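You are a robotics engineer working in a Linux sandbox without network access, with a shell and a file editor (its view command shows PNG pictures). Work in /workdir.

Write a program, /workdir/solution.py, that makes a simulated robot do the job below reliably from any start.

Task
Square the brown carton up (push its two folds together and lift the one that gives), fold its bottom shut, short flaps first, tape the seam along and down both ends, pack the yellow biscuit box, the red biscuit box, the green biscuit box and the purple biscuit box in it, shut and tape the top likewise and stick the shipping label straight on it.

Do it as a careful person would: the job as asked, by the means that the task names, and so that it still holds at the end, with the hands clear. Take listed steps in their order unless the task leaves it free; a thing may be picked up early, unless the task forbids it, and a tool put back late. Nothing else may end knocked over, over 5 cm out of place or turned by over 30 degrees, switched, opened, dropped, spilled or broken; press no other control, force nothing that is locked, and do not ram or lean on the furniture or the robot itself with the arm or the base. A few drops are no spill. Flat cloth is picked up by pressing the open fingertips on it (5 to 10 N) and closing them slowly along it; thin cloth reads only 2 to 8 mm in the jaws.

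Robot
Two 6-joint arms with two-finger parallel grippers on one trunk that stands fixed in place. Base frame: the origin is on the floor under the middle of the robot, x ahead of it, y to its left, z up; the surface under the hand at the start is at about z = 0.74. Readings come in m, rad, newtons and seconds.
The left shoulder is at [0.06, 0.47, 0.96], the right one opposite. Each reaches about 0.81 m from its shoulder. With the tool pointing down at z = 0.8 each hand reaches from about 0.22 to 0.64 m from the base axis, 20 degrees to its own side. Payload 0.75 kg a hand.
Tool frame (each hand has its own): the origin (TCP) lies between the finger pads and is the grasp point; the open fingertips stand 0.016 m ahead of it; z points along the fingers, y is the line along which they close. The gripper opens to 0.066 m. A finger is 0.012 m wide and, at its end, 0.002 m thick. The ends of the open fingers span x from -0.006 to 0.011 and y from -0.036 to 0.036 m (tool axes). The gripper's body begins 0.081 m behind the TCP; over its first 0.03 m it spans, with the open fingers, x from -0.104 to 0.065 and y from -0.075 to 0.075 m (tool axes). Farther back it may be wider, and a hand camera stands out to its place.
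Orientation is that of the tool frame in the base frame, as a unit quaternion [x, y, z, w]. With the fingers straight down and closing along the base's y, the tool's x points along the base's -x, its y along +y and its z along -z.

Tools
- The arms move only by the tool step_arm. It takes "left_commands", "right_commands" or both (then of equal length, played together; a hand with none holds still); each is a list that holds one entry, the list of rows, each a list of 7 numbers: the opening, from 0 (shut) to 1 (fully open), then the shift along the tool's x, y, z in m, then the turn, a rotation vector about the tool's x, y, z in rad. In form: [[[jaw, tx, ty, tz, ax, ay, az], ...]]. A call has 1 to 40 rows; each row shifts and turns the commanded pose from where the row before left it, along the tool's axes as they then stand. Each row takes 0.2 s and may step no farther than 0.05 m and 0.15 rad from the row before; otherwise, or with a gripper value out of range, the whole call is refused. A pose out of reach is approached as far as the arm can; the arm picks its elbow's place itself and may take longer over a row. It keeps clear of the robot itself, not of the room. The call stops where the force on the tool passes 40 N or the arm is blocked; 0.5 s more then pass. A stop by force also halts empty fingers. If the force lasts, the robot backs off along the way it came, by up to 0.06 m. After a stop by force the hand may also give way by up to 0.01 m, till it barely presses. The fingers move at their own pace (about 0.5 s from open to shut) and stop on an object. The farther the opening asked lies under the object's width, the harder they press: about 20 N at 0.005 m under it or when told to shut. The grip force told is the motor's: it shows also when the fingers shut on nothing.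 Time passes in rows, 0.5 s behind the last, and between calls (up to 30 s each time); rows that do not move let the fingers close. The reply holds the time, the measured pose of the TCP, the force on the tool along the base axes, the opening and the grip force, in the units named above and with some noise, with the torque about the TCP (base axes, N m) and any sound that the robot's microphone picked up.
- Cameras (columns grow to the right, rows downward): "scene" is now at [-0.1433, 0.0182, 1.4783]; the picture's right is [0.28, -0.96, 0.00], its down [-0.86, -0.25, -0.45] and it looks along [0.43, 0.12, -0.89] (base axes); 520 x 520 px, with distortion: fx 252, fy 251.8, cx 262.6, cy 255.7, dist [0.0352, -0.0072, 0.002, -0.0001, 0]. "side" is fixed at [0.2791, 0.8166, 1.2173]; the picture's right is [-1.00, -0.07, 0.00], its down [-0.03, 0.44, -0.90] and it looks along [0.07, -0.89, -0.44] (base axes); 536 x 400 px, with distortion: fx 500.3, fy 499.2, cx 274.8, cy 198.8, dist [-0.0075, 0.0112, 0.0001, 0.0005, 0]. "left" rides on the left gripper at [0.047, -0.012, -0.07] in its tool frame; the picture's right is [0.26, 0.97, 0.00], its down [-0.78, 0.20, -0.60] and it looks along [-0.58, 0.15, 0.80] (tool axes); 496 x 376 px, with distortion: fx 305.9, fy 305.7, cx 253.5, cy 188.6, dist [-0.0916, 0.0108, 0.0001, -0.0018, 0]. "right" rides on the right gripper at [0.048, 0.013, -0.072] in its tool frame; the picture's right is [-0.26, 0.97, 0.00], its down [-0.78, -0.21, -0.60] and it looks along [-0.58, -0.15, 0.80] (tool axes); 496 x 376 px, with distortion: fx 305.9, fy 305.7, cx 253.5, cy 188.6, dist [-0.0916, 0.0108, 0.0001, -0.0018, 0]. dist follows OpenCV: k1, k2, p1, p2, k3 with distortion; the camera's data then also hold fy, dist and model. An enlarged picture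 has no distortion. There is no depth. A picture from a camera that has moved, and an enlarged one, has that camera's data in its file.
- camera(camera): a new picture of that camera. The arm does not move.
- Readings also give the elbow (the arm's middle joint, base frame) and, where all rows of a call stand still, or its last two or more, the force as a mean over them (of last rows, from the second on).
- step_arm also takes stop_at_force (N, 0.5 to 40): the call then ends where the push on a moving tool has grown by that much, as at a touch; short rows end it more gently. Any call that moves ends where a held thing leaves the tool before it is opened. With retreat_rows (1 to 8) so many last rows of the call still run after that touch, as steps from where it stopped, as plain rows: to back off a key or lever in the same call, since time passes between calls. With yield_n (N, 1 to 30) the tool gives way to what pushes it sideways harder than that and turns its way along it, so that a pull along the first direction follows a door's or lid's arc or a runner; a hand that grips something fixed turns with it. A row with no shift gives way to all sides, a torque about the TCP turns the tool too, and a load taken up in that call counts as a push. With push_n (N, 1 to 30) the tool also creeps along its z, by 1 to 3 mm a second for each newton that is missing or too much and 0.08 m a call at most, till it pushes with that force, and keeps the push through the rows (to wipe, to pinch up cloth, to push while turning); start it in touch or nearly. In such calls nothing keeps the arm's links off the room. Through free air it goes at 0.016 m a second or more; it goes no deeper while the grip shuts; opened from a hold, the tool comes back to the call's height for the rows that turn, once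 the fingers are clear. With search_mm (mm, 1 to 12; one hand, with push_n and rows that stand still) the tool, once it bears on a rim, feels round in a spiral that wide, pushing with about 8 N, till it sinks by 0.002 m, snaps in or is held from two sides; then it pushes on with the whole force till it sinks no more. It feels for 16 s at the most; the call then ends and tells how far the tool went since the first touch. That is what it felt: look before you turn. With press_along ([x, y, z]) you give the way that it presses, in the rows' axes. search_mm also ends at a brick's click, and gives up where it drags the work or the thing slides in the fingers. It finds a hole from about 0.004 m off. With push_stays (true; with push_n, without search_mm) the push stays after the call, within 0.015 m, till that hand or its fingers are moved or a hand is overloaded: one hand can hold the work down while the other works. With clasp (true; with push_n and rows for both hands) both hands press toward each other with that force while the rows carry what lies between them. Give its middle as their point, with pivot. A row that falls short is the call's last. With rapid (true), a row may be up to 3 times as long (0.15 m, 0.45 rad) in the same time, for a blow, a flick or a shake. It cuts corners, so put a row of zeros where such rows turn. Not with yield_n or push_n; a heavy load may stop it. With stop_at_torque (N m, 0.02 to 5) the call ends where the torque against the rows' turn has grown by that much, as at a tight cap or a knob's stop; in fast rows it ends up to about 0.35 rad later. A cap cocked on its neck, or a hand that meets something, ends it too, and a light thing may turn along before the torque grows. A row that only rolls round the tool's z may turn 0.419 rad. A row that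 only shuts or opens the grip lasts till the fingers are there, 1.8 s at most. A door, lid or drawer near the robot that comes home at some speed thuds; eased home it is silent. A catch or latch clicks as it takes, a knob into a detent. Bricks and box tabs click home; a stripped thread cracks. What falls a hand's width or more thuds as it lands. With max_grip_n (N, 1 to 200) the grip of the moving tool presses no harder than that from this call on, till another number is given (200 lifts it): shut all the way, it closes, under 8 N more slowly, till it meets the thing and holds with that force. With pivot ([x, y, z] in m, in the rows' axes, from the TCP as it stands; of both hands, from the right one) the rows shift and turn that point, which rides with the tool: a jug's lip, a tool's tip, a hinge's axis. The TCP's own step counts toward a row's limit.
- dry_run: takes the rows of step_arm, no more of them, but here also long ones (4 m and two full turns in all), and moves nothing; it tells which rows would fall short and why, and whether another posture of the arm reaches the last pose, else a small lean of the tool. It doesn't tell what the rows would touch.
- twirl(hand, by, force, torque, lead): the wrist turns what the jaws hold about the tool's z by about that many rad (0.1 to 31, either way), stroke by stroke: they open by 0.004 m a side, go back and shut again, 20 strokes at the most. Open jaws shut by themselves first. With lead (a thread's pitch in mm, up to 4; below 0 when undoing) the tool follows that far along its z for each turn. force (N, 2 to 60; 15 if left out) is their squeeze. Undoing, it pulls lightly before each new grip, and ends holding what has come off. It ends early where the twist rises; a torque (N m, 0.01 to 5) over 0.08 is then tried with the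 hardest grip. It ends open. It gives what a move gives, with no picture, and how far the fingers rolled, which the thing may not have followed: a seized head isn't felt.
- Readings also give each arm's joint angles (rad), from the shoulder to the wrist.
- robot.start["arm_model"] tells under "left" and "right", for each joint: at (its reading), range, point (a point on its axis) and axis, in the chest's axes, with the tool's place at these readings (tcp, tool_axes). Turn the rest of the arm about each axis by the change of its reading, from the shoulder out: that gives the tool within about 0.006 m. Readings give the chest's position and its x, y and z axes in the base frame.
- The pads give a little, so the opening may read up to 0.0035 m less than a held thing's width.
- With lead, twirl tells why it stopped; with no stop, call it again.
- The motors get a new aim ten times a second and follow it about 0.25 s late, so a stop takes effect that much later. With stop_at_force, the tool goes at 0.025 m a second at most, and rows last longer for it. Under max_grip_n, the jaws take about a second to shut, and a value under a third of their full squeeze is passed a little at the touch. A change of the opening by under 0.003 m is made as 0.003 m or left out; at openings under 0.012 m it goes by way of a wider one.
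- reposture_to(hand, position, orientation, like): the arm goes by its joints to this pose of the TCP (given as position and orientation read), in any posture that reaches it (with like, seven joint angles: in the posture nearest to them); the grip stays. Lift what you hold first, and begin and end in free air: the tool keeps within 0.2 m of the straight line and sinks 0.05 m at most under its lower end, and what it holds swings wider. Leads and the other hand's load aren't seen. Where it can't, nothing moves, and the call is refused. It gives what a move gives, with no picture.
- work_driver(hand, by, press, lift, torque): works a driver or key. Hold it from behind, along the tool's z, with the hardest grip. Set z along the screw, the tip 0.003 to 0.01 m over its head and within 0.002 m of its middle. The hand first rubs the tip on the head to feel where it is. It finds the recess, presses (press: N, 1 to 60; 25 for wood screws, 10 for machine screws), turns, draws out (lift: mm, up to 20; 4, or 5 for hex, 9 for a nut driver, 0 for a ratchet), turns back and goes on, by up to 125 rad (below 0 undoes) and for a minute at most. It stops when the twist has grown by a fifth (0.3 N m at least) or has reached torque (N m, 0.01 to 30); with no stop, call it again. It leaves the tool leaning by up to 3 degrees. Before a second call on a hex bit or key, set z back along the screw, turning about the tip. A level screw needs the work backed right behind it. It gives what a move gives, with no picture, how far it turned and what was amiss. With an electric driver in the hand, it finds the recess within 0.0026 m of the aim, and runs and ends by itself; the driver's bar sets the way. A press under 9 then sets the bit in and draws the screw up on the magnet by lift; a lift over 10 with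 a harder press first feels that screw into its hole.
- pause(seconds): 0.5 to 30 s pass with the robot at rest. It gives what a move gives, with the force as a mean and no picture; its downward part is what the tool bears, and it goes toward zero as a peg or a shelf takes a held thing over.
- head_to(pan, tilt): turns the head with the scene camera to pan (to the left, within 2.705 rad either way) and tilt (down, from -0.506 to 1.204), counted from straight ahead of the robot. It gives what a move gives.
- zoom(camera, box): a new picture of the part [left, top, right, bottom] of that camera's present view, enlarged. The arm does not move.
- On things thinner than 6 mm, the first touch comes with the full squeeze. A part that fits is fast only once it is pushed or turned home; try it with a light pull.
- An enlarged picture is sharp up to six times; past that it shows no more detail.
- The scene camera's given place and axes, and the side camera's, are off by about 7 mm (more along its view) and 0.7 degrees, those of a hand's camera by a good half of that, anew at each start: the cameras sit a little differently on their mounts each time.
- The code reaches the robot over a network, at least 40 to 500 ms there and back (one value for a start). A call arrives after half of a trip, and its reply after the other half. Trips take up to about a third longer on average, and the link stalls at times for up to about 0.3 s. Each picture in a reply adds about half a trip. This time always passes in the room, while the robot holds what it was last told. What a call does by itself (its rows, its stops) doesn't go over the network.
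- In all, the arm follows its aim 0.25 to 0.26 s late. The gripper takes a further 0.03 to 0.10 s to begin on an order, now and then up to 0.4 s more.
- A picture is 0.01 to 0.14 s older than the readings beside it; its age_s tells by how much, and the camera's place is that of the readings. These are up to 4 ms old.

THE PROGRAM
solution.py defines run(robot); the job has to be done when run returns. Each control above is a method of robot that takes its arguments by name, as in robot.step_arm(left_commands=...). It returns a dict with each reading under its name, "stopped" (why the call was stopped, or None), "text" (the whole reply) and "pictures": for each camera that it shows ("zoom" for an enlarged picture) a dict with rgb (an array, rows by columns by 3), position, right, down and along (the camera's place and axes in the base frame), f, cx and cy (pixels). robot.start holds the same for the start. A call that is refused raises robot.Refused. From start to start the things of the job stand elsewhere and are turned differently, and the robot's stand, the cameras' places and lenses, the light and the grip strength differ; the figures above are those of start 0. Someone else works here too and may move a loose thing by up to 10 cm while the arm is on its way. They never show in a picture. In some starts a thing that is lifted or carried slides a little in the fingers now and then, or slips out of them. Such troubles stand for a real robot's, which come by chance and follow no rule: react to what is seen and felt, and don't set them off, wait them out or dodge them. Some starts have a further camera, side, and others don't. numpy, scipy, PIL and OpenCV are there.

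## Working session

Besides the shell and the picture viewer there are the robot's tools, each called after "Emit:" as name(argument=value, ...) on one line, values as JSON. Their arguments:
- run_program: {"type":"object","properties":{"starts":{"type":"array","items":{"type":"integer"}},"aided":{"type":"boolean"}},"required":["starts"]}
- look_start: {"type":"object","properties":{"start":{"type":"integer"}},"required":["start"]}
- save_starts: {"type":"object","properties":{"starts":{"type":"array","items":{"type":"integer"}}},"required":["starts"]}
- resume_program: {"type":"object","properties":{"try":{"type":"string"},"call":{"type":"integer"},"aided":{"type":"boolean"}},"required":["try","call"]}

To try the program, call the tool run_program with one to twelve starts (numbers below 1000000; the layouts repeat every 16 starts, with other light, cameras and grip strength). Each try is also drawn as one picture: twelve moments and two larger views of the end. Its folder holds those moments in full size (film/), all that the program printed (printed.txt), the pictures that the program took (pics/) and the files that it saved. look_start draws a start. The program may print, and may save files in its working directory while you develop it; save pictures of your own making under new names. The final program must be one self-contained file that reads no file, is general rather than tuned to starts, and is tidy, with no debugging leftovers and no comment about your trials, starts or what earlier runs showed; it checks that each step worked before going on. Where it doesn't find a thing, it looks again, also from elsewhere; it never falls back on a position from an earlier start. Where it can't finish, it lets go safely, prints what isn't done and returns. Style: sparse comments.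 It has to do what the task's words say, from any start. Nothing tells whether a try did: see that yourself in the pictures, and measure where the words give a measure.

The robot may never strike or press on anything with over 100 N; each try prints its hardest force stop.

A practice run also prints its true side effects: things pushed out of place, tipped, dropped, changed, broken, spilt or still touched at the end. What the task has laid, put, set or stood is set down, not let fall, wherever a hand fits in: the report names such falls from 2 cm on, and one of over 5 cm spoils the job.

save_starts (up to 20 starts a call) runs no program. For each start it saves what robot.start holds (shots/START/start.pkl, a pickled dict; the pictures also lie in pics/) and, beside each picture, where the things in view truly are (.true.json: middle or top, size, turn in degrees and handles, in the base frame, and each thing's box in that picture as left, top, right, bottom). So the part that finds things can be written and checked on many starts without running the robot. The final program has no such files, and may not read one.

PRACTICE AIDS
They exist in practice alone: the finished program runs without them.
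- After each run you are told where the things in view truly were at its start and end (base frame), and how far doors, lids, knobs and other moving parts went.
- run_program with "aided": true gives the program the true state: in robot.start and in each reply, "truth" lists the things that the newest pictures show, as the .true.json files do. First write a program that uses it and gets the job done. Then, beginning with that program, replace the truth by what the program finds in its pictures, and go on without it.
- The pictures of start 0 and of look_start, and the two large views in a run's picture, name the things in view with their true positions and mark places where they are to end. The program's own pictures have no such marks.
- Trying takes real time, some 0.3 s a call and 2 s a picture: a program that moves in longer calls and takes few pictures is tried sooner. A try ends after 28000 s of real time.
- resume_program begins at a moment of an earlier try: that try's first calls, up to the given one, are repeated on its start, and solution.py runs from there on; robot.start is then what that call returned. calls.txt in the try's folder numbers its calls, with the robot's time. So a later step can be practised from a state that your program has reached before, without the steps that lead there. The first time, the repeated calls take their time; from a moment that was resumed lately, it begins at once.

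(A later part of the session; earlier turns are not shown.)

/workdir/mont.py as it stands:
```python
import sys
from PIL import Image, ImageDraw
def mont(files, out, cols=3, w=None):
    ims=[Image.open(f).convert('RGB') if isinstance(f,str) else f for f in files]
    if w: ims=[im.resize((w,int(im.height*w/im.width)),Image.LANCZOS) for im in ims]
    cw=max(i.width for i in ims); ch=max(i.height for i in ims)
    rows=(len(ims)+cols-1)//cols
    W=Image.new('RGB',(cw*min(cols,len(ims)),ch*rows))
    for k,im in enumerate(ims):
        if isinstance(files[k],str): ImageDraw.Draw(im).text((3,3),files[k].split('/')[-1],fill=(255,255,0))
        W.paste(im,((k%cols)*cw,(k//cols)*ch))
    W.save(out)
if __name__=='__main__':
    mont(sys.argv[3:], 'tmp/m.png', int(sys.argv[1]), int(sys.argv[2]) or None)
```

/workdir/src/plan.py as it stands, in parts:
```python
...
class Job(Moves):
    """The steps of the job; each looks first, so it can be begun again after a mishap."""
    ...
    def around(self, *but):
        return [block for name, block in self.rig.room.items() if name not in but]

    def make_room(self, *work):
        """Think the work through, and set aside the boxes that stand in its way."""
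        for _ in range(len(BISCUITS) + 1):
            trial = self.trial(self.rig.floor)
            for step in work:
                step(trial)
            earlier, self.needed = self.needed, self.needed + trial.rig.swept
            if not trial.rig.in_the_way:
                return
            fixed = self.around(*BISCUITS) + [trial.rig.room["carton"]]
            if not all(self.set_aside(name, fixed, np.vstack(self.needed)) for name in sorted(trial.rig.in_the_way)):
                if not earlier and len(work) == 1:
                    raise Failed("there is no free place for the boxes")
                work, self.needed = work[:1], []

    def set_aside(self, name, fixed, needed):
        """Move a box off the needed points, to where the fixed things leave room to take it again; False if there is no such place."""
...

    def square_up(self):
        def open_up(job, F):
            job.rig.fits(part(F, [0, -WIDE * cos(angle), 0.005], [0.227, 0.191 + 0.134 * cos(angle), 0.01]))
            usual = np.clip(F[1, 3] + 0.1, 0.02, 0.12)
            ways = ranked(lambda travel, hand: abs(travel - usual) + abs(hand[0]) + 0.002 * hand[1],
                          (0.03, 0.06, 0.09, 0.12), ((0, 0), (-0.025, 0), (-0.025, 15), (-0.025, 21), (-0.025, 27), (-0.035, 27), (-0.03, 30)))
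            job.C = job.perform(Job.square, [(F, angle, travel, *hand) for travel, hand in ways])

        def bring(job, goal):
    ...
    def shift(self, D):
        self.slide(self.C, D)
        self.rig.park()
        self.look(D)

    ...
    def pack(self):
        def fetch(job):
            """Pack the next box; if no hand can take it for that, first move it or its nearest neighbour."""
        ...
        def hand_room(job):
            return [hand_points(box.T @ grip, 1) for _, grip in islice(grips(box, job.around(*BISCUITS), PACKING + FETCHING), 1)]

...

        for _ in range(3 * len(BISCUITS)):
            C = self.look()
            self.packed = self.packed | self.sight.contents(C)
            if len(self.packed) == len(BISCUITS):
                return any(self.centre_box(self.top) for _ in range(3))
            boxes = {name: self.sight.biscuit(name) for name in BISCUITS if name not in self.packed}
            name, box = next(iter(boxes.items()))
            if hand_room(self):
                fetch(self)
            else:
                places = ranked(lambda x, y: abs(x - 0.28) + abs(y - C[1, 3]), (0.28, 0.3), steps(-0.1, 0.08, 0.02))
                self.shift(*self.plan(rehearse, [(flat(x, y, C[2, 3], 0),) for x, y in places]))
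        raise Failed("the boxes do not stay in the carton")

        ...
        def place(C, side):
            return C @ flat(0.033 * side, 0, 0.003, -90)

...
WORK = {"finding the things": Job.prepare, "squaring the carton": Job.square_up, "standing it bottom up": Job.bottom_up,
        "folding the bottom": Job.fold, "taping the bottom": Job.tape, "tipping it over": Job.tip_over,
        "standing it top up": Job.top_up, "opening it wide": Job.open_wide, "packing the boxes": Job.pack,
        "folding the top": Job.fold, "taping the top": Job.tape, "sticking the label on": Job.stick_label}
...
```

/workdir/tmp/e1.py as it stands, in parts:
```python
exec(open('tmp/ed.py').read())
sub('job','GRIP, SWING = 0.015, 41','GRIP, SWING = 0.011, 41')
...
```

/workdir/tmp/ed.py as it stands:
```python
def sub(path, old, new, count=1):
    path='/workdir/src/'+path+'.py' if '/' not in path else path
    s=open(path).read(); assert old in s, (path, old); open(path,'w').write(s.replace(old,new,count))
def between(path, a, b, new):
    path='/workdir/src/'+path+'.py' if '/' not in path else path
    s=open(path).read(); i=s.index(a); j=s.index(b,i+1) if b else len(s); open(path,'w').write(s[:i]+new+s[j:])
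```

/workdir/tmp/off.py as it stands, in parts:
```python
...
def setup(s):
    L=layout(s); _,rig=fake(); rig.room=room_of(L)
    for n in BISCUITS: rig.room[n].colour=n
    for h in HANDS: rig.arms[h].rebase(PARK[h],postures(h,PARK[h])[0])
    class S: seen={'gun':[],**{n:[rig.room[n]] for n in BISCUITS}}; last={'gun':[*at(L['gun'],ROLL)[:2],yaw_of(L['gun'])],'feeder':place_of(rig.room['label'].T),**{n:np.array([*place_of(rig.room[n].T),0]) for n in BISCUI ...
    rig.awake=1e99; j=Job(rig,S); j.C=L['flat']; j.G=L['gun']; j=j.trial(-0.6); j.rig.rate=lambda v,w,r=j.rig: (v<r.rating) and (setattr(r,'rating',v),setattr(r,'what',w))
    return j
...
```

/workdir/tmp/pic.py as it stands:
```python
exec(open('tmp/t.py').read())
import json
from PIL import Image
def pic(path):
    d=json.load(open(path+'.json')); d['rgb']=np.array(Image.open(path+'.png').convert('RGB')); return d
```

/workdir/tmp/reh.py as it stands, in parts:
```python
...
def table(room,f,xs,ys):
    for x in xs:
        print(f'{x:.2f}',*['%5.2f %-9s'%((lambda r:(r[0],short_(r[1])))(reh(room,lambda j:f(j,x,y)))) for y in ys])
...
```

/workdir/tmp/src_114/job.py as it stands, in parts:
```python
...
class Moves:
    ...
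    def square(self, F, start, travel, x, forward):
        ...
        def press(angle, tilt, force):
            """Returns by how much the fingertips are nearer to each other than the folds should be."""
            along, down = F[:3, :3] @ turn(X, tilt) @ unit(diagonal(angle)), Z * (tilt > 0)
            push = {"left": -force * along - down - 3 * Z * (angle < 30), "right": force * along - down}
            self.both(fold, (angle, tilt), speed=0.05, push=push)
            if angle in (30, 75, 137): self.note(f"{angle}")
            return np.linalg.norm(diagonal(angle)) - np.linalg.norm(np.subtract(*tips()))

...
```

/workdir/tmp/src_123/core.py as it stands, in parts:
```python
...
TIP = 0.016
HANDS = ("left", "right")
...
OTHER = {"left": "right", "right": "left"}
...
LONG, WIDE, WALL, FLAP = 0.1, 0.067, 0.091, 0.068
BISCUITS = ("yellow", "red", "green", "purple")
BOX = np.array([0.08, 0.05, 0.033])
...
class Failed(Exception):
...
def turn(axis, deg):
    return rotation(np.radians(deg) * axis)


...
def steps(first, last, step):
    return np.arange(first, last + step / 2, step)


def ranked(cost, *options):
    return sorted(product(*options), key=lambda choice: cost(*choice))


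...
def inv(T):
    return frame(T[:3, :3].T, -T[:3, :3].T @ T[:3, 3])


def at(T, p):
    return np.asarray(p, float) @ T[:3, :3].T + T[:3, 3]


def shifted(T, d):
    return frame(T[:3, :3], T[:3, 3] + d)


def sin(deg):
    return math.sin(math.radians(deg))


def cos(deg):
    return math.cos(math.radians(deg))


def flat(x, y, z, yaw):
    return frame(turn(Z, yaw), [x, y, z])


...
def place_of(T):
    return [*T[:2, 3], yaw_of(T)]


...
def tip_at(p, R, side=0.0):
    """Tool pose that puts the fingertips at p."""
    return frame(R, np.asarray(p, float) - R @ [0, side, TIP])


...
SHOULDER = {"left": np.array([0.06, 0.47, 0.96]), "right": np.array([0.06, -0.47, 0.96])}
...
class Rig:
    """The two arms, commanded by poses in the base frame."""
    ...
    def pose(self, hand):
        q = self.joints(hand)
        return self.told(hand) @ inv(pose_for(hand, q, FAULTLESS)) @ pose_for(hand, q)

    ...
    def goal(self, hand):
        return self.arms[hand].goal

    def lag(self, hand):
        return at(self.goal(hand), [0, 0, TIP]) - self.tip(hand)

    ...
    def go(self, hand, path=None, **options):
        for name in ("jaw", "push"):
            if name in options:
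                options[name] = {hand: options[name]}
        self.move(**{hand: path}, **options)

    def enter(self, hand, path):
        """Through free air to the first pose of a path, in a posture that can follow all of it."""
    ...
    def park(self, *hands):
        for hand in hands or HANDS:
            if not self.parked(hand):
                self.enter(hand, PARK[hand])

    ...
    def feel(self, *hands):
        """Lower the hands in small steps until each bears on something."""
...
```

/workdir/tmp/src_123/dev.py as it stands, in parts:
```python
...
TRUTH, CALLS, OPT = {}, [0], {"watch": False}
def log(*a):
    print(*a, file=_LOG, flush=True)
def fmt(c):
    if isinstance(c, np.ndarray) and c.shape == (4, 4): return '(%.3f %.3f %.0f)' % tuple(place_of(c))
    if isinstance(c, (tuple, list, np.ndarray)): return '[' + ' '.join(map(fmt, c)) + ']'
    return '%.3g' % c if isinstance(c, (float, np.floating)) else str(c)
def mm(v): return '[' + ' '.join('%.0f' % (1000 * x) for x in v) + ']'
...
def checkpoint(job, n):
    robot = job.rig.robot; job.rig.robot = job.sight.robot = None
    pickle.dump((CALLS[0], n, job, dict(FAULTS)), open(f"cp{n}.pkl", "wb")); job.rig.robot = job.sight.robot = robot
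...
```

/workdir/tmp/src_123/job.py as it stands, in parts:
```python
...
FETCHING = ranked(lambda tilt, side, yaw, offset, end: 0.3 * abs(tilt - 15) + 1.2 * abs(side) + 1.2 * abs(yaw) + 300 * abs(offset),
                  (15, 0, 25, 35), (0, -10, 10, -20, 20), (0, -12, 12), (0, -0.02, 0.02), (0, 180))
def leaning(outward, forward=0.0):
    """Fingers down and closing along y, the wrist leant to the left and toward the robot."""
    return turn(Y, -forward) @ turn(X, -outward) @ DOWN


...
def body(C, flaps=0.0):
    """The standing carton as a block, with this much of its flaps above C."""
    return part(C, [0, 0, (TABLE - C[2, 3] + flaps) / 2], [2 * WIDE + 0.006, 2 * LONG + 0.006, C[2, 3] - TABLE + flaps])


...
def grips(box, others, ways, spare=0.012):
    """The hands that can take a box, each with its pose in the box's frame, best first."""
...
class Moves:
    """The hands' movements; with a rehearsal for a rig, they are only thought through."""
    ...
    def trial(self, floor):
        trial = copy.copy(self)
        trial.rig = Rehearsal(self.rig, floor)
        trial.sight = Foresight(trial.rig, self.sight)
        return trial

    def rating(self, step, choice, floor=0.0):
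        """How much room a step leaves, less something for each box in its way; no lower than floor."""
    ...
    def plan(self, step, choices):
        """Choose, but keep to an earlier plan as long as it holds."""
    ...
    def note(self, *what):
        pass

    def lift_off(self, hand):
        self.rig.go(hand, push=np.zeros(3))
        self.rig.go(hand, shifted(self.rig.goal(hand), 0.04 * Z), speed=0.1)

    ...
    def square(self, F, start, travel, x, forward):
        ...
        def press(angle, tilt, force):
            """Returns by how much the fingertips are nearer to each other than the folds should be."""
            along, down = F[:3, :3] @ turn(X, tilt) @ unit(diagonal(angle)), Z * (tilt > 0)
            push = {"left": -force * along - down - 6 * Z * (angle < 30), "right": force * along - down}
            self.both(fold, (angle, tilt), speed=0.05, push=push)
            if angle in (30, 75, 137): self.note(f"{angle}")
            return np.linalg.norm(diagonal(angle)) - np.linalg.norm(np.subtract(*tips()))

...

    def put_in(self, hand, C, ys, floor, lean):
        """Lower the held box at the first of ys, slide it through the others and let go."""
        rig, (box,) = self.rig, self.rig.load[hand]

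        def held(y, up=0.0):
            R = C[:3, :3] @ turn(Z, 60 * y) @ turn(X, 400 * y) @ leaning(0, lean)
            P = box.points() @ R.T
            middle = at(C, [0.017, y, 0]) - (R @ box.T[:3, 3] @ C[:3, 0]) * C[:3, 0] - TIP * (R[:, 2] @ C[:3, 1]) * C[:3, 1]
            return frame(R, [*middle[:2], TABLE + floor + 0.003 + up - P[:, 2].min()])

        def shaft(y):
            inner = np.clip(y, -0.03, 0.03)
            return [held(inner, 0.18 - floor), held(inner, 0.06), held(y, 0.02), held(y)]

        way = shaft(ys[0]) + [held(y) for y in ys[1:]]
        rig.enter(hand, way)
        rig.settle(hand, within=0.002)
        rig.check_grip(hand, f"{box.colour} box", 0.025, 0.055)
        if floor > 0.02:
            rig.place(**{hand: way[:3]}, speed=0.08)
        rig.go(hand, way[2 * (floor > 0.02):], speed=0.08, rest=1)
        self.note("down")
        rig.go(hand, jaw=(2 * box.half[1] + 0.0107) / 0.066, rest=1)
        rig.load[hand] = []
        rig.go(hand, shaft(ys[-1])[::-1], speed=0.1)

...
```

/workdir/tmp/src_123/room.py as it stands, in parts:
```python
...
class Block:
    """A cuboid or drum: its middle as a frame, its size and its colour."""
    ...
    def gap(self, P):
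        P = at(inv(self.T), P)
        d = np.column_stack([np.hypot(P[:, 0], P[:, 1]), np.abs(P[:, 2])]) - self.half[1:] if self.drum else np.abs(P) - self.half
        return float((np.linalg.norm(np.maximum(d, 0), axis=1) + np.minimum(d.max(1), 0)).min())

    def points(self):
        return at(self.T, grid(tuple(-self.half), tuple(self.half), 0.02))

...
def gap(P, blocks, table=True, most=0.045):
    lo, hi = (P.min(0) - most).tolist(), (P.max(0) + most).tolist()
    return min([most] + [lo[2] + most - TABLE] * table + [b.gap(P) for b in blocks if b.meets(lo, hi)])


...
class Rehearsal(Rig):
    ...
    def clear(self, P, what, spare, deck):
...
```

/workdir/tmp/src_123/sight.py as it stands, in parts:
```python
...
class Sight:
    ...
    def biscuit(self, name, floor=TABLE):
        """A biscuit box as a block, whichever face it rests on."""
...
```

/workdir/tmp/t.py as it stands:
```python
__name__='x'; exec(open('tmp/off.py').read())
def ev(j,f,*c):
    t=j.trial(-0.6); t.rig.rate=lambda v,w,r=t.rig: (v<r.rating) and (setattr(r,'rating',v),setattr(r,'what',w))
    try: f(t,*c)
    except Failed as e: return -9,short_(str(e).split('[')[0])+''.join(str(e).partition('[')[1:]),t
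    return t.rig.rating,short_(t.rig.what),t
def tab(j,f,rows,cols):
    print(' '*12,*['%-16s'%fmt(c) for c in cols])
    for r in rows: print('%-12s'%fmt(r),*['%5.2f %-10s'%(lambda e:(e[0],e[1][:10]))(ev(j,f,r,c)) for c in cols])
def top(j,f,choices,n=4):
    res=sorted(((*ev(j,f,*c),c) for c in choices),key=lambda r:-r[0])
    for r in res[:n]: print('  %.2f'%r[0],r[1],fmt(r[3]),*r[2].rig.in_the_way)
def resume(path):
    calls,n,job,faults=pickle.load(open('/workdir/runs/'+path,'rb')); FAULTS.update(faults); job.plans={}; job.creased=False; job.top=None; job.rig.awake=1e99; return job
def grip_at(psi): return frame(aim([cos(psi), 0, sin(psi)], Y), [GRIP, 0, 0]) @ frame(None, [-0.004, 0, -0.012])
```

```bash
cd /workdir && python3 - <<'E'
exec(open('tmp/ed.py').read())
sub('job','- down - 6 * Z * (angle < 30)','- down - 3 * Z * (angle < 30)')
sub('job','''    def put_in(self, hand, C, ys, floor, lean):''','''    def draw_box(self, name, way, hand, along, lean, spin):
        """Press the shut fingertips on a box and draw it over the table."""
        rig, box = self.rig, self.rig.room[name]
        R = leaning(lean * np.sign(SHOULDER[hand][1]), lean) @ turn(Z, spin)
        T = tip_at(at(box.T, [along, 0, box.half[2]]), R)
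        rig.park(OTHER[hand])
        rig.go(hand, jaw=0)
        rig.enter(hand, [shifted(T, d) for d in (0.08 * Z, 0 * Z, way, way + 0.04 * Z)])
        del rig.room[name]
        rig.place(**{hand: shifted(T, 0.008 * Z)}, speed=0.08, within=0.002)
        rig.feel(hand)
        rig.go(hand, push=-6 * Z, rest=1)
        rig.go(hand, shifted(rig.goal(hand), way), speed=0.04, rest=1)
        self.lift_off(hand)
        rig.room[name] = Block(shifted(box.T, way), 2 * box.half, name)
        self.sight.last[name][:2] += way[:2]
        rig.park(hand)

    def put_in(self, hand, C, ys, floor, lean):''')
sub('plan','''    def square_up(self):''','''    def free_box(self, name):
        """Slide a box that no hand can take to the nearest place where one can; False if there is none or no need."""
        def moved(way):
            return Block(shifted(box.T, way), 2 * box.half, name)

        def in_reach(way):
            return any(grips(moved(way), self.around(*BISCUITS), FETCHING[:60]))

        box, others = self.sight.biscuit(name), self.around(name)
        if any(grips(box, self.around(*BISCUITS), FETCHING)):
            return False
        tight = min(0.004, gap(box.points(), others, False) - 0.001)
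        touches = ranked(lambda hand, along, lean, spin: lean + 200 * abs(along) + 0.02 * abs(spin),
                         HANDS, (0, -0.02, 0.02), (5, 8), (0, -60, 60))
        for x, y in ranked(np.hypot, steps(-0.14, 0.06, 0.02), steps(-0.12, 0.12, 0.02)):
            way = x * X + y * Y
            if all(gap(moved(s * way).points(), others, False) > tight for s in steps(0.2, 1, 0.2)) and in_reach(way) and in_reach(0.7 * way):
                for touch in touches:
                    if self.rating(Job.draw_box, (name, way, *touch)) > 0.3:
                        self.draw_box(name, way, *touch)
                        self.sight.biscuit(name)
                        return True
        return False

    def square_up(self):''')
sub('plan','''            if not all(self.set_aside(name, fixed, np.vstack(self.needed)) for name in sorted(trial.rig.in_the_way)):''',
'''            if not all(self.set_aside(name, fixed, np.vstack(self.needed)) or self.free_box(name)
                       for name in sorted(trial.rig.in_the_way)):''')
sub('plan','''            if hand_room(self):
                fetch(self)
            else:
''','''            if hand_room(self):
                fetch(self)
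            elif not self.free_box(name):
''')
E
cat > tmp/q3.py <<'E'
exec(open('tmp/pic.py').read())
import sys,time
j=TOP[0]=setup(4); V=True
work=list(WORK.values())
j.make_room(*work[1:8])
for w in work[1:8]: w(j)
print({k:np.round(place_of(b.T),3).tolist() for k,b in j.rig.room.items() if k in BISCUITS or k=='carton'})
del j.rig.room['yellow']
j.rig.room['red']=Block(flat(0.531,0.051,0.7565,2),BOX,'red'); j.sight.last['red']=np.array([0.531,0.051,2,0])
_d=Job.draw_box
def d(s,*a):
    if s is j: print('draw',fmt(a))
    return _d(s,*a)
Job.draw_box=d
t=time.time(); j.rig.rating=1; j.pack(); print(j.rig.rating,j.rig.what,time.time()-t)
E
python3 tmp/q3.py | tail -12
```

```text
     rated press_and_tack 0.99 [23 0]
     rated pin_and_strip 1.00 [36 70]
     rated return_gun 1.00 [(0.325 -0.386 -5)]
{'yellow': [0.381, 0.138, 106.0], 'red': [0.577, -0.03, 4.0], 'green': [0.578, -0.138, 176.0], 'purple': [0.565, -0.239, -2.0], 'carton': [0.297, -0.03, 0.0]}
draw [red [-0.02 -0.02 -0.  ] left 0 8 0]
     packing red left [ 0.31  0.   -0.95]
     rated put_in 1.00 [left (0.275 -0.030 0) [-0.016 0.02 0.007] 0.0065 18]
     packing green right [-0.31  0.   -0.95]
     rated put_in 1.00 [right (0.275 -0.030 0) [-0.054] 0.0065 18]
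     packing purple right [ 0.31  0.   -0.95]
     rated put_in 1.00 [right (0.275 -0.030 0) [0] 0.038 18]
0.34072371800471235 left hand and feeder 0.5075240135192871
```

```bash
cd /workdir && python3 - <<'E'
exec(open('tmp/ed.py').read())
between('plan','''            if hand_room(self):
                fetch(self)''','''        raise Failed("the boxes do not stay''','''            if hand_room(self):
                fetch(self)
                continue
            places = ranked(lambda x, y: abs(x - 0.28) + abs(y - C[1, 3]), (0.28, 0.3), steps(-0.1, 0.08, 0.02))
            try:
                D, = self.plan(rehearse, [(flat(x, y, C[2, 3], 0),) for x, y in places])
            except Failed:
                if not self.free_box(name):
                    raise
            else:
                self.shift(D)
''')
sub('plan','''            if all(gap(moved(s * way).points(), others, False) > tight for s in steps(0.2, 1, 0.2)) and in_reach(way) and in_reach(0.7 * way):
                for touch in touches:
                    if self.rating(Job.draw_box, (name, way, *touch)) > 0.3:
''','''            clear = all(gap(moved(share * way).points(), others, False) > tight for share in steps(0.2, 1, 0.2))
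            if clear and in_reach(way) and in_reach(0.6 * way):
                for touch in touches:
                    if self.rating(Job.draw_box, (name, way, *touch)) > 0.3:
                        self.note("draw", name, way, touch)
''')
E
cat > tmp/q4.py <<'E'
# boxes dropped at random places during packing: can the program cope?
exec(open('tmp/pic.py').read())
import sys,time,copy
lay=int(sys.argv[1]); N=int(sys.argv[2]); rng=np.random.default_rng(lay)
j0=TOP[0]=setup(lay)
work=list(WORK.values())
j0.make_room(*work[1:8])
for w in work[1:8]: w(j0)
EV=[]
for nm in ('draw_box','shift','set_aside'):
    def wrap_(f,nm=nm):
        def g(s,*a):
            r=f(s,*a)
            if s is TOP[0] and r is not False: EV.append(nm[:2])
            return r
        g.__name__=f.__name__; return g
    setattr(Job,nm,wrap_(getattr(Job,nm)))
Moves.note=lambda s,*w:None
out=[]
while len(out)<N:
    j=TOP[0]=j0.trial(-0.6); j.plans={}; j.packed=set(); j.rig.rate=lambda v,w,r=j.rig: (v<r.rating) and (setattr(r,'rating',v),setattr(r,'what',w))
    k=rng.integers(4); name=list(BISCUITS)[k]
    for n in list(BISCUITS)[:k]: del j.rig.room[n]
    x,y,yaw=place_of(j.rig.room[name].T); a=rng.uniform(0,360); r=rng.uniform(0.04,0.1)
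    b=Block(flat(x+r*cos(a),y+r*sin(a),0.7565,yaw+rng.uniform(-10,10)),BOX,name)
    obst=[v for n,v in j.rig.room.items() if n not in (name,'carton','board')]+[body(j.C)]
    if gap(b.points(),obst,False)<0.008 or b.points()[:,0].max()>j.rig.room['board'].T[0,3]-0.055: continue
    j.rig.room[name]=b; j.sight.last[name]=np.array([*place_of(b.T),0]); EV.clear()
    try: j.pack(); res='+'.join(EV) or '.'
    except Failed as e: res=f'FAIL({name} {fmt(b.T)} {"+".join(EV)} {e})'
    out.append(res)
print(lay,*out)
E
export OMP_NUM_THREADS=1 OPENBLAS_NUM_THREADS=1; time (echo 2 3 4 5 7 8 9 10 12 13 14 15 | tr ' ' '\n' | timeout 560 xargs -P2 -I{} sh -c 'python3 tmp/q4.py {} 12 2>&1 | tail -1 | sed "s/aside [a-z]* //g"')
```

```text
3 . se . . . . . se . . . .
2 . . se . . . . . . . . .
4 . se . . se . . . . . se+se .
7 . . . . dr . . . . . . .
5 . . . . . se . . . se . .
9 . se . . . FAIL(red (0.653 0.072 90)  the hands have no room for it) se . se . se se
8 . se . . . . . FAIL(red (0.613 0.090 12)  the hands have no room for it) . . . .
10 se . . . se se . . se . se .
12 se se se se . se . . se . se se
14 . se . se+se se se . . se . se .
13 . . . FAIL(red (0.641 -0.099 -82)  the hands have no room for it) . . sh+se . FAIL(red (0.656 -0.121 -90)  the hands have no room for it) . . .
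15 . . dr+se se . . . . dr . se .
real	3m14.571s
user	5m47.032s
sys	0m1.026s
```

```bash
cd /workdir && ./B 'watch=True, tries=3, stop=9' && cat S
```

```text
#!/bin/bash
# ./S RUN : short summary of a run's logs
cd /workdir; for d in $(ls -d runs/$1_start* | sort -t t -k3 -n); do echo "== ${d#*_start}: $(tail -1 $d/printed.txt | cut -c1-90) | $(grep '^##' $d/log.txt | tail -1 | cut -c4-90)"; grep "^!!\|  aside\|snap, rip\|tape [0-9]" $d/log.txt | cut -c1-${W:-170} | head -${N:-8}; done
```

Emit:
run_program(starts=[80,84], aided=true)

```text
start 80: the program ran to its end; ended at 604 s after 368 calls; force stops 2, the hardest at 42 N; side effects: none; picture: runs/124_start80/film.png
truly, at the start (base frame, m): yellow biscuit box middle [0.527, 0.162, 0.756], turned 110.0 degrees; brown carton inside top [0.212, 0.024, 0.811], turned -102.0 degrees; red biscuit box middle [0.4, 0.151, 0.756], turned 57.0 degrees; green biscuit box middle [0.523, 0.033, 0.756], turned -115.0 degrees; purple biscuit box middle [0.419, -0.078, 0.756], turned 0.0 degrees; shipping label middle [0.362, 0.313, 0.815], turned -91.0 degrees; label feeder middle [0.4, 0.312, 0.777], turned -91.0 degrees; baked pineapple tart middle [0.407, 0.437, 0.759], turned -43.0 degrees; cashew cookie middle [0.349, 0.437, 0.759], turned 51.0 degrees; cashew cookie middle [0.407, 0.495, 0.759], turned -43.0 degrees; brown carton left top flap middle [0.332, 0.032, 0.748], turned to 0.0 degrees (shut 90.0, open 0.0); brown carton front top flap middle [0.33, 0.0, 0.742], turned to 0.0 degrees (shut 90.0, open 0.0); brown carton back top flap middle [0.302, -0.133, 0.75], turned to 0.0 degrees (shut 90.0, open 0.0); chocolate tart middle [0.349, 0.495, 0.759], turned 51.0 degrees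; brown carton left wall middle [0.258, 0.048, 0.748], turned to 2.0 degrees (shut 90.0, open 0.0); cashew cookie middle [0.291, 0.437, 0.759], turned 4.0 degrees
truly, at the end (base frame, m): brown carton middle [0.312, 0.117, 0.742], turned -87.0 degrees; yellow biscuit box middle [0.527, 0.162, 0.756], turned 110.0 degrees; brown carton inside top [0.273, 0.114, 0.811], turned -87.0 degrees; red biscuit box middle [0.514, 0.247, 0.756], turned 0.0 degrees; green biscuit box middle [0.523, 0.033, 0.756], turned -115.0 degrees; purple biscuit box middle [0.507, -0.077, 0.756], turned 1.0 degrees; shipping label middle [0.362, 0.313, 0.815], turned -91.0 degrees; chocolate tart middle [0.291, 0.495, 0.759], turned -43.0 degrees; baked pineapple tart middle [0.233, 0.495, 0.759], turned 4.0 degrees; baked pineapple tart middle [0.291, 0.553, 0.759], turned 51.0 degrees; cashew cookie middle [0.233, 0.553, 0.759], turned -90.0 degrees; cashew cookie middle [0.291, 0.437, 0.759], turned 4.0 degrees; chocolate tart middle [0.233, 0.437, 0.759], turned -90.0 degrees; chocolate tart middle [0.349, 0.495, 0.759], turned 51.0 degrees; chocolate tart middle [0.349, 0.553, 0.759], turned 4.0 degrees; cashew cookie middle [0.349, 0.437, 0.759], turned 51.0 degrees
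truly, parts that move: brown carton left top flap turns from 90 (shut) to 0 (open) degrees: 0 at the start, 0 to 0.3 on the way, 0.2 at the end; brown carton front top flap turns from 90 (shut) to 0 (open) degrees: 0 at the start, 0 to 0.1 on the way, 0.1 at the end; brown carton back top flap turns from 90 (shut) to 0 (open) degrees: 0 at the start, 0 to 0.4 on the way, 0.4 at the end; brown carton left wall turns from 90 (shut) to 0 (open) degrees: 2 at the start, 2 to 2 on the way, 2 at the end; brown carton back wall turns from 90 (shut) to 0 (open) degrees: 178 at the start, 178 to 178 on the way, 178 at the end; brown carton left bottom flap turns from 90 (shut) to 0 (open) degrees: 0 at the start, 0 to 0 on the way, 0 at the end; brown carton front bottom flap turns from 90 (shut) to 0 (open) degrees: 0 at the start, 0 to 0.1 on the way, 0.1 at the end; brown carton back bottom flap turns from 90 (shut) to 0 (open) degrees: 0 at the start, 0 to 0 on the way, 0 at the end
While squaring the carton: the carton did not open.
While squaring the carton: stopped in row 1 (left hand): the force on the tool passed its limit at 42 N (the readings are from after the stop); the commanded pose is now the measured one.
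While squaring the carton: stopped in row 2 (left hand): the force on the tool passed its limit at 42 N (the readings are from after the stop); the commanded pose is now the measured one.

start 84: the program ran to its end; ended at 1050 s after 630 calls; force stops 0; side effects: none; picture: runs/124_start84/film.png
truly, at the start (base frame, m): brown carton middle [0.38, -0.048, 0.742], turned -90.0 degrees; yellow biscuit box middle [0.381, 0.138, 0.756], turned 106.0 degrees; brown carton inside top [0.34, -0.048, 0.811], turned -90.0 degrees; red biscuit box middle [0.577, -0.03, 0.756], turned 4.0 degrees; green biscuit box middle [0.578, -0.138, 0.756], turned 176.0 degrees; purple biscuit box middle [0.565, -0.239, 0.756], turned -2.0 degrees; shipping label middle [0.483, 0.15, 0.815], turned -90.0 degrees; brown carton back bottom flap middle [0.3, -0.182, 0.75], turned to 0.0 degrees (shut 90.0, open 0.0); brown carton back wall middle [0.38, -0.182, 0.75], turned to 178.0 degrees (shut 90.0, open 0.0); brown carton right bottom flap middle [0.304, -0.215, 0.744], turned to -0.0 degrees (shut 90.0, open 0.0); brown carton right wall middle [0.38, -0.215, 0.744], turned to 2.0 degrees (shut 90.0, open 0.0); brown carton front bottom flap middle [0.3, -0.048, 0.742], turned to 0.0 degrees (shut 90.0, open 0.0); brown carton left bottom flap middle [0.304, -0.015, 0.748], turned to 0.0 degrees (shut 90.0, open 0.0); brown carton back top flap middle [0.46, -0.183, 0.75], turned to 0.0 degrees (shut 90.0, open 0.0); brown carton left wall middle [0.38, -0.015, 0.748], turned to 2.0 degrees (shut 90.0, open 0.0); brown carton right top flap middle [0.456, -0.215, 0.744], turned to -0.0 degrees (shut 90.0, open 0.0)
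truly, at the end (base frame, m): brown carton middle [0.351, -0.02, 0.787], turned -88.0 degrees; yellow biscuit box middle [0.299, 0.041, 0.764], turned -174.0 degrees; brown carton inside top [0.282, -0.023, 0.748], turned -88.0 degrees; red biscuit box middle [0.305, -0.021, 0.76], turned -4.0 degrees; green biscuit box middle [0.301, -0.085, 0.764], turned 176.0 degrees; purple biscuit box middle [0.298, -0.021, 0.793], turned 2.0 degrees; shipping label middle [0.483, 0.15, 0.815], turned -90.0 degrees; tiffin handle middle [0.37, 0.545, 0.769], turned -90.0 degrees; black thumb nut middle [0.3, 0.513, 0.749], turned -90.0 degrees; cashew cookie middle [0.333, 0.403, 0.759], turned -90.0 degrees; baked pineapple tart middle [0.391, 0.403, 0.759], turned 51.0 degrees; baked pineapple tart middle [0.333, 0.345, 0.759], turned 4.0 degrees; chocolate tart middle [0.391, 0.345, 0.759], turned -43.0 degrees; chocolate tart middle [0.449, 0.403, 0.759], turned 4.0 degrees; chocolate tart middle [0.333, 0.287, 0.759], turned -90.0 degrees; yellow tiffin tier middle [0.345, 0.7, 0.755], turned 0.0 degrees
truly, parts that move: brown carton back bottom flap turns from 90 (shut) to 0 (open) degrees: 0 at the start, -0.3 to 90.4 on the way, 90 at the end; brown carton back wall turns from 90 (shut) to 0 (open) degrees: 178 at the start, 45 to 178 on the way, 90.2 at the end; brown carton right bottom flap turns from 90 (shut) to 0 (open) degrees: -0 at the start, -0.7 to 141.8 on the way, 89.8 at the end; brown carton right wall turns from 90 (shut) to 0 (open) degrees: 2 at the start, 2 to 135 on the way, 89.8 at the end; brown carton front bottom flap turns from 90 (shut) to 0 (open) degrees: 0 at the start, -0.4 to 90.4 on the way, 90.2 at the end; brown carton left bottom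 flap turns from 90 (shut) to 0 (open) degrees: 0 at the start, -0.2 to 141.7 on the way, 89.8 at the end; brown carton back top flap turns from 90 (shut) to 0 (open) degrees: 0 at the start, -0.7 to 5.9 on the way, 0.6 at the end; brown carton left wall turns from 90 (shut) to 0 (open) degrees: 2 at the start, 2 to 135 on the way, 89.8 at the end
```

```bash
cd /workdir && for s in 80 84; do echo == $s; grep -h "TROUBLE\|CRASH\|felt\|ahead [67]\|draw\|aside\|packing [yrgp]\|see red" runs/124_start$s/log.txt | cut -c1-170; done
```

```text
== 80
  aside purple right (0.510 -0.080 0)
  aside red left (0.510 0.250 0)
  158 see red [0.514 0.247 0.307 0] 0.53 err [0 0] 0
  160 see red [0.514 0.247 0.347 0] 0.54 err [0 0] 0
  160 see red [0.514 0.247 0.422 0] 0.54 err [0 0] 0
  felt [6.47 0.857]
  ahead 6 22.7
  ahead 7.5 56.6
!! TROUBLE 232 the carton did not open ['square_up', 'open_up', 'square']
  felt [5.78 0.894]
!! TROUBLE 324 stopped in row 1 (left hand): the force on the tool passed its limit at 42 N (the readings are from after the  ['square_up', 'open_up', 'square', 'press']
  felt [4.58 0.854]
!! TROUBLE 358 stopped in row 2 (left hand): the force on the tool passed its limit at 42 N (the readings are from after the  ['square_up', 'open_up', 'square', 'press']
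!! CRASH SystemError('stop') [('carry_out', 2429), ('job_note', 2547)]
== 84
  felt [2.93 1.28]
  ahead 6 -0.469
  ahead 7.5 1.07
  ahead 60 2.81
  ahead 75 4.1
  aside yellow left (0.380 0.170 0)
  packing yellow left [0.31 0 -0.95]
  packing red right [0.39 0.2 -0.9]
  packing green right [0.31 0 -0.95]
  packing purple right [-0.31 0 -0.95]
!! CRASH SystemError('stop') [('carry_out', 2429), ('job_note', 2547)]
```

```bash
cd /workdir && sed -n '/align/,$p' runs/124_start80/log.txt | cut -c1-150 | grep -v "see red\|see purple\|gripped"; ls runs/124_start80/*.jpg | grep -v confirm | tail -14 | xargs -n1 basename | tr '\n' ' '; grep -h "see red" runs/124_start84/log.txt | tail -3
```

```text
v0150_grippedred.jpg v0158_red.jpg v0160_red.jpg v0165_red.jpg v0167_carton.jpg v0189_carton.jpg v0221_.jpg v0233_trouble.jpg v0250_carton.jpg v0272_carton.jpg v0299_carton.jpg v0325_trouble.jpg v0341_carton.jpg v0359_trouble.jpg 
```

```bash
cd /workdir && sed -n '/step 1/,$p' runs/124_start80/log.txt | cut -c1-130 | grep -v "see red\|see purple\|gripped\|short"; python3 mont.py 3 400 runs/124_start80/v0221_.jpg runs/124_start80/v0325_trouble.jpg runs/124_start80/v0359_trouble.jpg
```

```text
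## step 1 squaring the carton try 0 call 111 t=141 real=158
  aside purple right (0.510 -0.080 0)
  127 see near purple [0.00116 0.000255 0.394] 0.84 
  aside red left (0.510 0.250 0)
  147 see near red [0.000153 0.00108 0.385] 0.91 
  167 see carton [0.252 0.0154 -11.9 2.61] 0.86 ?
  rated drag 0.99 [(0.252 0.015 -12) (0.335 0.120 0) 0.06 0.03]
  189 see carton [0.337 0.121 -0.123 2.53] 0.86 ?
  rated square 0.69 [(0.337 0.121 -0) 2 0.12 -0.035 27]
  felt [6.47 0.857]
  ahead 6 22.7
  ahead 7.5 56.6
  ahead 13 57.2
  ahead 20 43.2
  220 30: lag [-1 14 -9] [17 -20 -4] o 0.0 66.0 0.334 0.100 3 th2 
  ahead 30 39.1
!! TROUBLE 232 the carton did not open ['square_up', 'open_up', 'square']
## step 1 squaring the carton try 1 call 242 t=413 real=338
  250 see carton [0.334 0.0955 3.51 2.71] 0.83 ?
  272 see carton [0.318 0.121 -2.69 2.5] 0.82 ?
  299 see carton [0.321 0.118 1.01 2.44] 0.83 ?
  rated square 0.99 [(0.321 0.118 1) 2 0.12 -0.025 21]
  felt [5.78 0.894]
!! 324 step_arm stopped in row 1 (left hand): the force on the tool passed its limit at 42 N (the readings are from  
!! TROUBLE 324 stopped in row 1 (left hand): the force on the tool passed its limit at 42 N (the readings are from after the  ['sq
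## step 1 squaring the carton try 2 call 334 t=551 real=426
  341 see carton [0.319 0.114 2.3 2.62] 0.82 ?
  rated square 0.68 [(0.319 0.114 2) 2 0.12 -0.025 15]
  felt [4.58 0.854]
!! 358 step_arm stopped in row 2 (left hand): the force on the tool passed its limit at 42 N (the readings are from  
!! TROUBLE 358 stopped in row 2 (left hand): the force on the tool passed its limit at 42 N (the readings are from after the  ['sq
## step 1 squaring the carton try 3 call 368 t=604 real=462
!! CRASH SystemError('stop') [('carry_out', 2429), ('job_note', 2547)]
```

View /workdir/tmp/m.png

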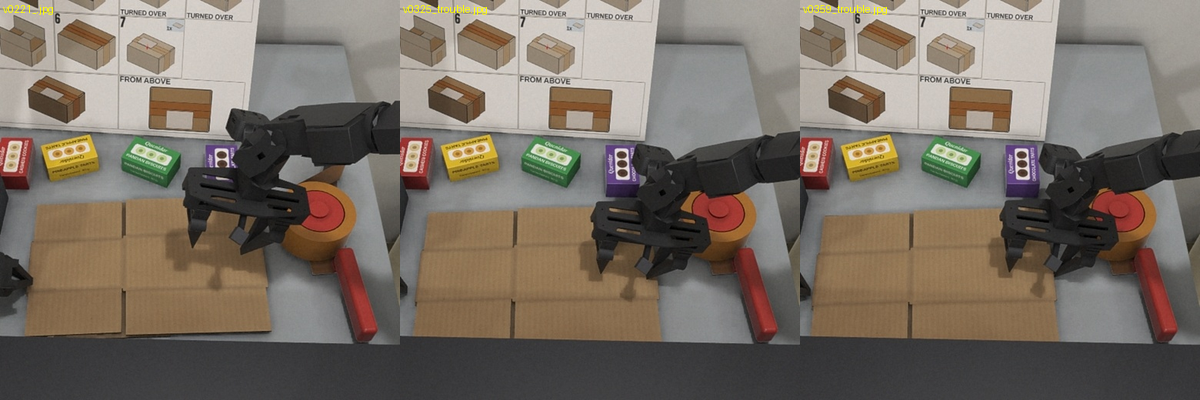

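```bash
cd /workdir && sed -n 1,75p src/dev.py | cut -c1-220; sed -n 100,125p src/dev.py | cut -c1-240
```

```text
import json, pickle, os, sys, types, traceback, time
np.set_printoptions(precision=4, suppress=True, linewidth=220)
_LOG = open("log.txt", "w")
TRUTH, CALLS, OPT = {}, [0], {"watch": False}
def log(*a):
    print(*a, file=_LOG, flush=True)
def fmt(c):
    if isinstance(c, np.ndarray) and c.shape == (4, 4): return '(%.3f %.3f %.0f)' % tuple(place_of(c))
    if isinstance(c, (tuple, list, np.ndarray)): return '[' + ' '.join(map(fmt, c)) + ']'
    return '%.3g' % c if isinstance(c, (float, np.floating)) else str(c)
def mm(v): return '[' + ' '.join('%.0f' % (1000 * x) for x in v) + ']'
class Counter:
    def __init__(self, robot):
        self._r, self.start, self.Refused = robot, robot.start, robot.Refused
    def __getattr__(self, k):
        f = getattr(self._r, k)
        def call(**kw):
            CALLS[0] += 1
            r = f(**kw)
            if k in ("zoom", "camera") and "truth" in r:
                TRUTH.clear(); TRUTH.update({t["name"].replace("brown carton ", "").replace(" biscuit box", ""): t for t in r["truth"]})
            hs = " ".join(l for l in r["text"].split("\n") if l.startswith("heard"))
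            if r.get("stopped"): log(f"!! {CALLS[0]} {k}", r["stopped"][:100], hs)
            elif hs: log(f"   {CALLS[0]}", hs[:100])
            if k == "step_arm":
                extra = [l for l in r["text"].split("\n") if l.strip() and not l.startswith(("time_s", "left_", "right_", "chest", "head", "left joints", "right joints", "truth", "heard", "stop"))]
                if extra: log(f"?? {CALLS[0]}", str(extra)[:250])
            return r
        return call
def true_box():
    t = TRUTH
    th = [t[k]["now"] if k != "back wall" else 180 - t[k]["now"] for k in ("right wall", "left wall", "back wall") if k in t]
    th = th[0] if th else 90.0
    c, s = cos(th), sin(th)
    o = np.array([-0.067 * c, 0.067 * s, 0])
    loc = {"left wall": (0.1 - 0.134 * c, 0.134 * s, 0), "right wall": (-0.1, 0, 0), "back wall": (-0.1 - 0.134 * c, 0.134 * s, 0)}
    for e, sg in (("bottom", -1), ("top", 1)):
        loc.update({f"front {e} flap": (0, -0.0015, sg * 0.0455), f"back {e} flap": (-0.134 * c, 0.134 * s + 0.0015, sg * 0.0455),
                    f"left {e} flap": (0.1015 - 0.067 * c, 0.067 * s, sg * 0.042), f"right {e} flap": (-0.1015 - 0.067 * c, 0.067 * s, sg * 0.042)})
    A, B = [], []
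    for k, p in loc.items():
        if k in t: A.append(np.array(p) - o); B.append(t[k]["pivot"])
        if k in t and k.endswith("wall"): A.append(np.array(p) - o - 0.06 * Z); B.append(t[k]["pivot"] + 0.06 * np.array(t[k]["axis"]))
    if "brown carton" in t: A.append(np.array([0, -0.0015, 0]) - o); B.append(t["brown carton"]["centre"])
    A, B = np.array(A), np.array(B); assert len(A) >= 3
    R = Rot.align_vectors(B - B.mean(0), A - A.mean(0))[0].as_matrix()
    return frame(R, B.mean(0) - R @ A.mean(0)), th
def true_carton():
    try: K, th = true_box()
    except Exception: return "?"
    p = at(K, [0.067 * cos(th), -0.067 * sin(th), 0]) if abs(K[2, 2]) < 0.5 else K[:3, 3]
    fl = " ".join(f"{k[0]}{k.split()[1][0]}{v['now']:.0f}" for k, v in sorted(TRUTH.items(), key=lambda kv: kv[0].split()[1:] + [kv[0]]) if k.endswith("flap") and abs(v["now"]) > 3)
    fl = fl.replace("bb90 ", "").replace("fb90 ", "").replace("lb90 ", "").replace("rb90", "")
    tilt = min(np.degrees(np.arccos(min(1, abs(K[2, k])))) for k in (1, 2))
    return f"{p[0]:.3f} {p[1]:.3f} {wrap(yaw_of(K) - 90, 180):.0f} th{th:.0f}" + (f" tilt{tilt:.0f} z{K[2, 3]:.3f}" if tilt > 2 else "") + " " + fl
def true_gun(rig):
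    g = TRUTH["red tape gun"]; h = np.array(g["handles"][0]); d = np.array(g["centre"]) - h
    return frame(Rot.align_vectors([unit(d), rig.pose("right")[:3, 1]], [unit([0.093, 0.017, 0]), Y], weights=[100, 1])[0].as_matrix(), h)
_fit, LAST = fit, []
def fit(views, model, guess, doubt, screens=()):
    x, share = _fit(views, model, guess, doubt, screens); LAST.append((views[0], model(*x), screens, share)); del LAST[:-40]
    return x, share
def overlay(name, v, parts, screens):
    im = np.clip(v.rgb * 130, 0, 255).astype(np.uint8).copy()
    for u, w in v.outline(parts, screens)[2]: cv2.circle(im, (int(round(u)), int(round(w))), 1, (0, 255, 255), -1)
    cv2.imwrite(f"v{CALLS[0]:04d}_{name.replace(' ', '_')}.jpg", im[..., ::-1])
def sight_note(self, name, *w):
    if name in HANDS: return (w[0] < 7 or w[1] > 0.9) and log("  align", name, *map(fmt, w[:3]))
    if name == "contents": return log(f"  {CALLS[0]} contents", w[0])
    if name == "tape":
        im = np.clip(w[0].rgb * 150, 0, 255).astype(np.uint8).copy()
        for u, v in w[0].project(w[1]): cv2.circle(im, (int(round(u)), int(round(v))), 1, (0, 255, 255), -1)
        cv2.imwrite(f"v{CALLS[0]:04d}_tape.jpg", im[..., ::-1])
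        log(f"## step {w[0]} {list(WORK)[w[0]]} try {w[1]} call {CALLS[0]} t={rig.reply['time_s']:.0f} real={time.time() - T0:.0f}")
        if not w[1]: checkpoint(self, w[0])
        if w[0] >= OPT.get("stop", 99) or w[1] >= OPT.get("tries", 9): raise SystemError("stop")
    elif tag == "trouble":
        log("!! TROUBLE", CALLS[0], str(w[0])[:110], [f.name for f in traceback.extract_tb(w[0].__traceback__)[1:] if f.name not in ("play", "move", "go", "both", "perform")])
        peek(self, "trouble")
    elif w or tag.startswith("rated"):
        if not tag.endswith("1.00") or "rehearse" in tag: log("  " + tag, *map(fmt, w))
    else:
        out = [f"  {CALLS[0]} {tag}: lag"] + [mm(rig.lag(h)) for h in HANDS] + ["o", *[round(1000 * rig.opening(h), 1) for h in HANDS]]
        if OPT["watch"]:
            peek(self, tag); out += [true_carton()]
            if "red tape gun" in TRUTH and TRUTH["red tape gun"]["centre"][2] > 0.78:
                D = inv(self.C) @ true_gun(rig); out += ["roller", mm(at(D, ROLLER)), "lean", round(np.degrees(np.arctan2(-D[1, 0], -D[2, 0])))]
            log(*out)
Moves.note = job_note
def peek(job, tag, size=0.26):
    if "scene" not in job.sight.grey: return
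    v = job.sight.zoom(np.array([0.36, -0.04, 0.86]), size)
    cv2.imwrite(f"v{CALLS[0]:04d}_{''.join(c for c in tag if c.isalpha())[:10]}.jpg", np.clip(v.rgb * 130, 0, 255).astype(np.uint8)[..., ::-1])
def as_module():
    m = types.ModuleType(Rig.__module__); m.__dict__.update(globals()); sys.modules[Rig.__module__] = m
def checkpoint(job, n):
    robot = job.rig.robot; job.rig.robot = job.sight.robot = None
    pickle.dump((CALLS[0], n, job, dict(FAULTS)), open(f"cp{n}.pkl", "wb")); job.rig.robot = job.sight.robot = robot
T0 = time.time()
```

```bash
cd /workdir && cat >> src/dev.py <<'E'

_square = Moves.square
def square(self, *a):
    if type(self.rig) is not Rig or not OPT.get("trace"): return _square(self, *a)
    rig = self.rig; self.args = a; checkpoint(self, f"s{CALLS[0]}"); log("square", fmt(a), "cp", CALLS[0])
    def step(**k):
        Rig.step(rig, **k); r = rig.reply
        P = [at(inv(a[0]) @ rig.pose(h), [0, side, TIP]) for h, side in zip(HANDS, (-0.0015, -0.033))]
        if P[0][2] < 0.012 and P[1][2] < OPT.get("upto", 0.05):
            log(f"  {CALLS[0]} L {1000*(P[0][1]-LONG):.1f} z{1000*P[0][2]:.1f}", mm(rig.lag("left")), np.round(r["left_ft_force"]).astype(int),
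                f"R {1000*(P[1][1]+LONG+2*WIDE):.1f} z{1000*P[1][2]:.1f}", mm(rig.lag("right")), np.round(r["right_ft_force"]).astype(int))
    rig.step = step
    try: return _square(self, *a)
    finally: del rig.step
Moves.square = square
def square_test(job, n):
    try: job.square(*job.args)
    except Failed as e: log("FAILED", str(e)[:80])
E
./B 'watch=True, tries=3, stop=2, trace=True, cp="124_start80/cp1.pkl"'; grep "step 1" runs/124_start80/log.txt | head -1
```

```text
## step 1 squaring the carton try 0 call 111 t=141 real=158
```

Emit:
resume_program(try="124_start80", call=111, aided=true)

```text
start 80: the program ran to its end; ended at 381 s after 126 calls; force stops 0; side effects: none; picture: runs/125_start80/film.png
truly, at the start (base frame, m): yellow biscuit box middle [0.527, 0.162, 0.756], turned 110.0 degrees; brown carton inside top [0.212, 0.024, 0.811], turned -102.0 degrees; red biscuit box middle [0.4, 0.151, 0.756], turned 57.0 degrees; green biscuit box middle [0.523, 0.033, 0.756], turned -115.0 degrees; purple biscuit box middle [0.419, -0.078, 0.756], turned 0.0 degrees; shipping label middle [0.362, 0.313, 0.815], turned -91.0 degrees; label feeder middle [0.4, 0.312, 0.777], turned -91.0 degrees; baked pineapple tart middle [0.407, 0.437, 0.759], turned -43.0 degrees; cashew cookie middle [0.349, 0.437, 0.759], turned 51.0 degrees; cashew cookie middle [0.407, 0.495, 0.759], turned -43.0 degrees; brown carton left top flap middle [0.332, 0.032, 0.748], turned to 0.0 degrees (shut 90.0, open 0.0); brown carton front top flap middle [0.33, 0.0, 0.742], turned to 0.0 degrees (shut 90.0, open 0.0); brown carton back top flap middle [0.302, -0.133, 0.75], turned to 0.0 degrees (shut 90.0, open 0.0); chocolate tart middle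 [0.349, 0.495, 0.759], turned 51.0 degrees; brown carton left wall middle [0.258, 0.048, 0.748], turned to 2.0 degrees (shut 90.0, open 0.0); cashew cookie middle [0.291, 0.437, 0.759], turned 4.0 degrees
truly, at the end (base frame, m): brown carton middle [0.323, -0.028, 0.742], turned -84.0 degrees; yellow biscuit box middle [0.527, 0.162, 0.756], turned 110.0 degrees; brown carton inside top [0.284, -0.032, 0.811], turned -84.0 degrees; red biscuit box middle [0.516, 0.247, 0.756], turned 1.0 degrees; green biscuit box middle [0.523, 0.033, 0.756], turned -115.0 degrees; purple biscuit box middle [0.506, -0.077, 0.756], turned 1.0 degrees; shipping label middle [0.362, 0.313, 0.815], turned -91.0 degrees; chocolate tart middle [0.291, 0.495, 0.759], turned -43.0 degrees; baked pineapple tart middle [0.233, 0.495, 0.759], turned 4.0 degrees; baked pineapple tart middle [0.291, 0.553, 0.759], turned 51.0 degrees; cashew cookie middle [0.233, 0.553, 0.759], turned -90.0 degrees; cashew cookie middle [0.291, 0.437, 0.759], turned 4.0 degrees; chocolate tart middle [0.233, 0.437, 0.759], turned -90.0 degrees; chocolate tart middle [0.349, 0.495, 0.759], turned 51.0 degrees; chocolate tart middle [0.349, 0.553, 0.759], turned 4.0 degrees; cashew cookie middle [0.349, 0.437, 0.759], turned 51.0 degrees
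truly, parts that move: brown carton left top flap turns from 90 (shut) to 0 (open) degrees: 0 at the start, 0 to 0.3 on the way, 0.2 at the end; brown carton front top flap turns from 90 (shut) to 0 (open) degrees: 0 at the start, 0 to 0.3 on the way, 0.2 at the end; brown carton back top flap turns from 90 (shut) to 0 (open) degrees: 0 at the start, 0 to 0.4 on the way, 0.3 at the end; brown carton left wall turns from 90 (shut) to 0 (open) degrees: 2 at the start, 2 to 135 on the way, 89.3 at the end; brown carton back wall turns from 90 (shut) to 0 (open) degrees: 178 at the start, 45 to 178 on the way, 90.7 at the end; brown carton left bottom flap turns from 90 (shut) to 0 (open) degrees: 0 at the start, 0 to 0 on the way, 0 at the end; brown carton right wall turns from 90 (shut) to 0 (open) degrees: 2 at the start, 2 to 135 on the way, 89.3 at the end; brown carton back bottom flap turns from 90 (shut) to 0 (open) degrees: 0 at the start, 0 to 0 on the way, 0 at the end
```

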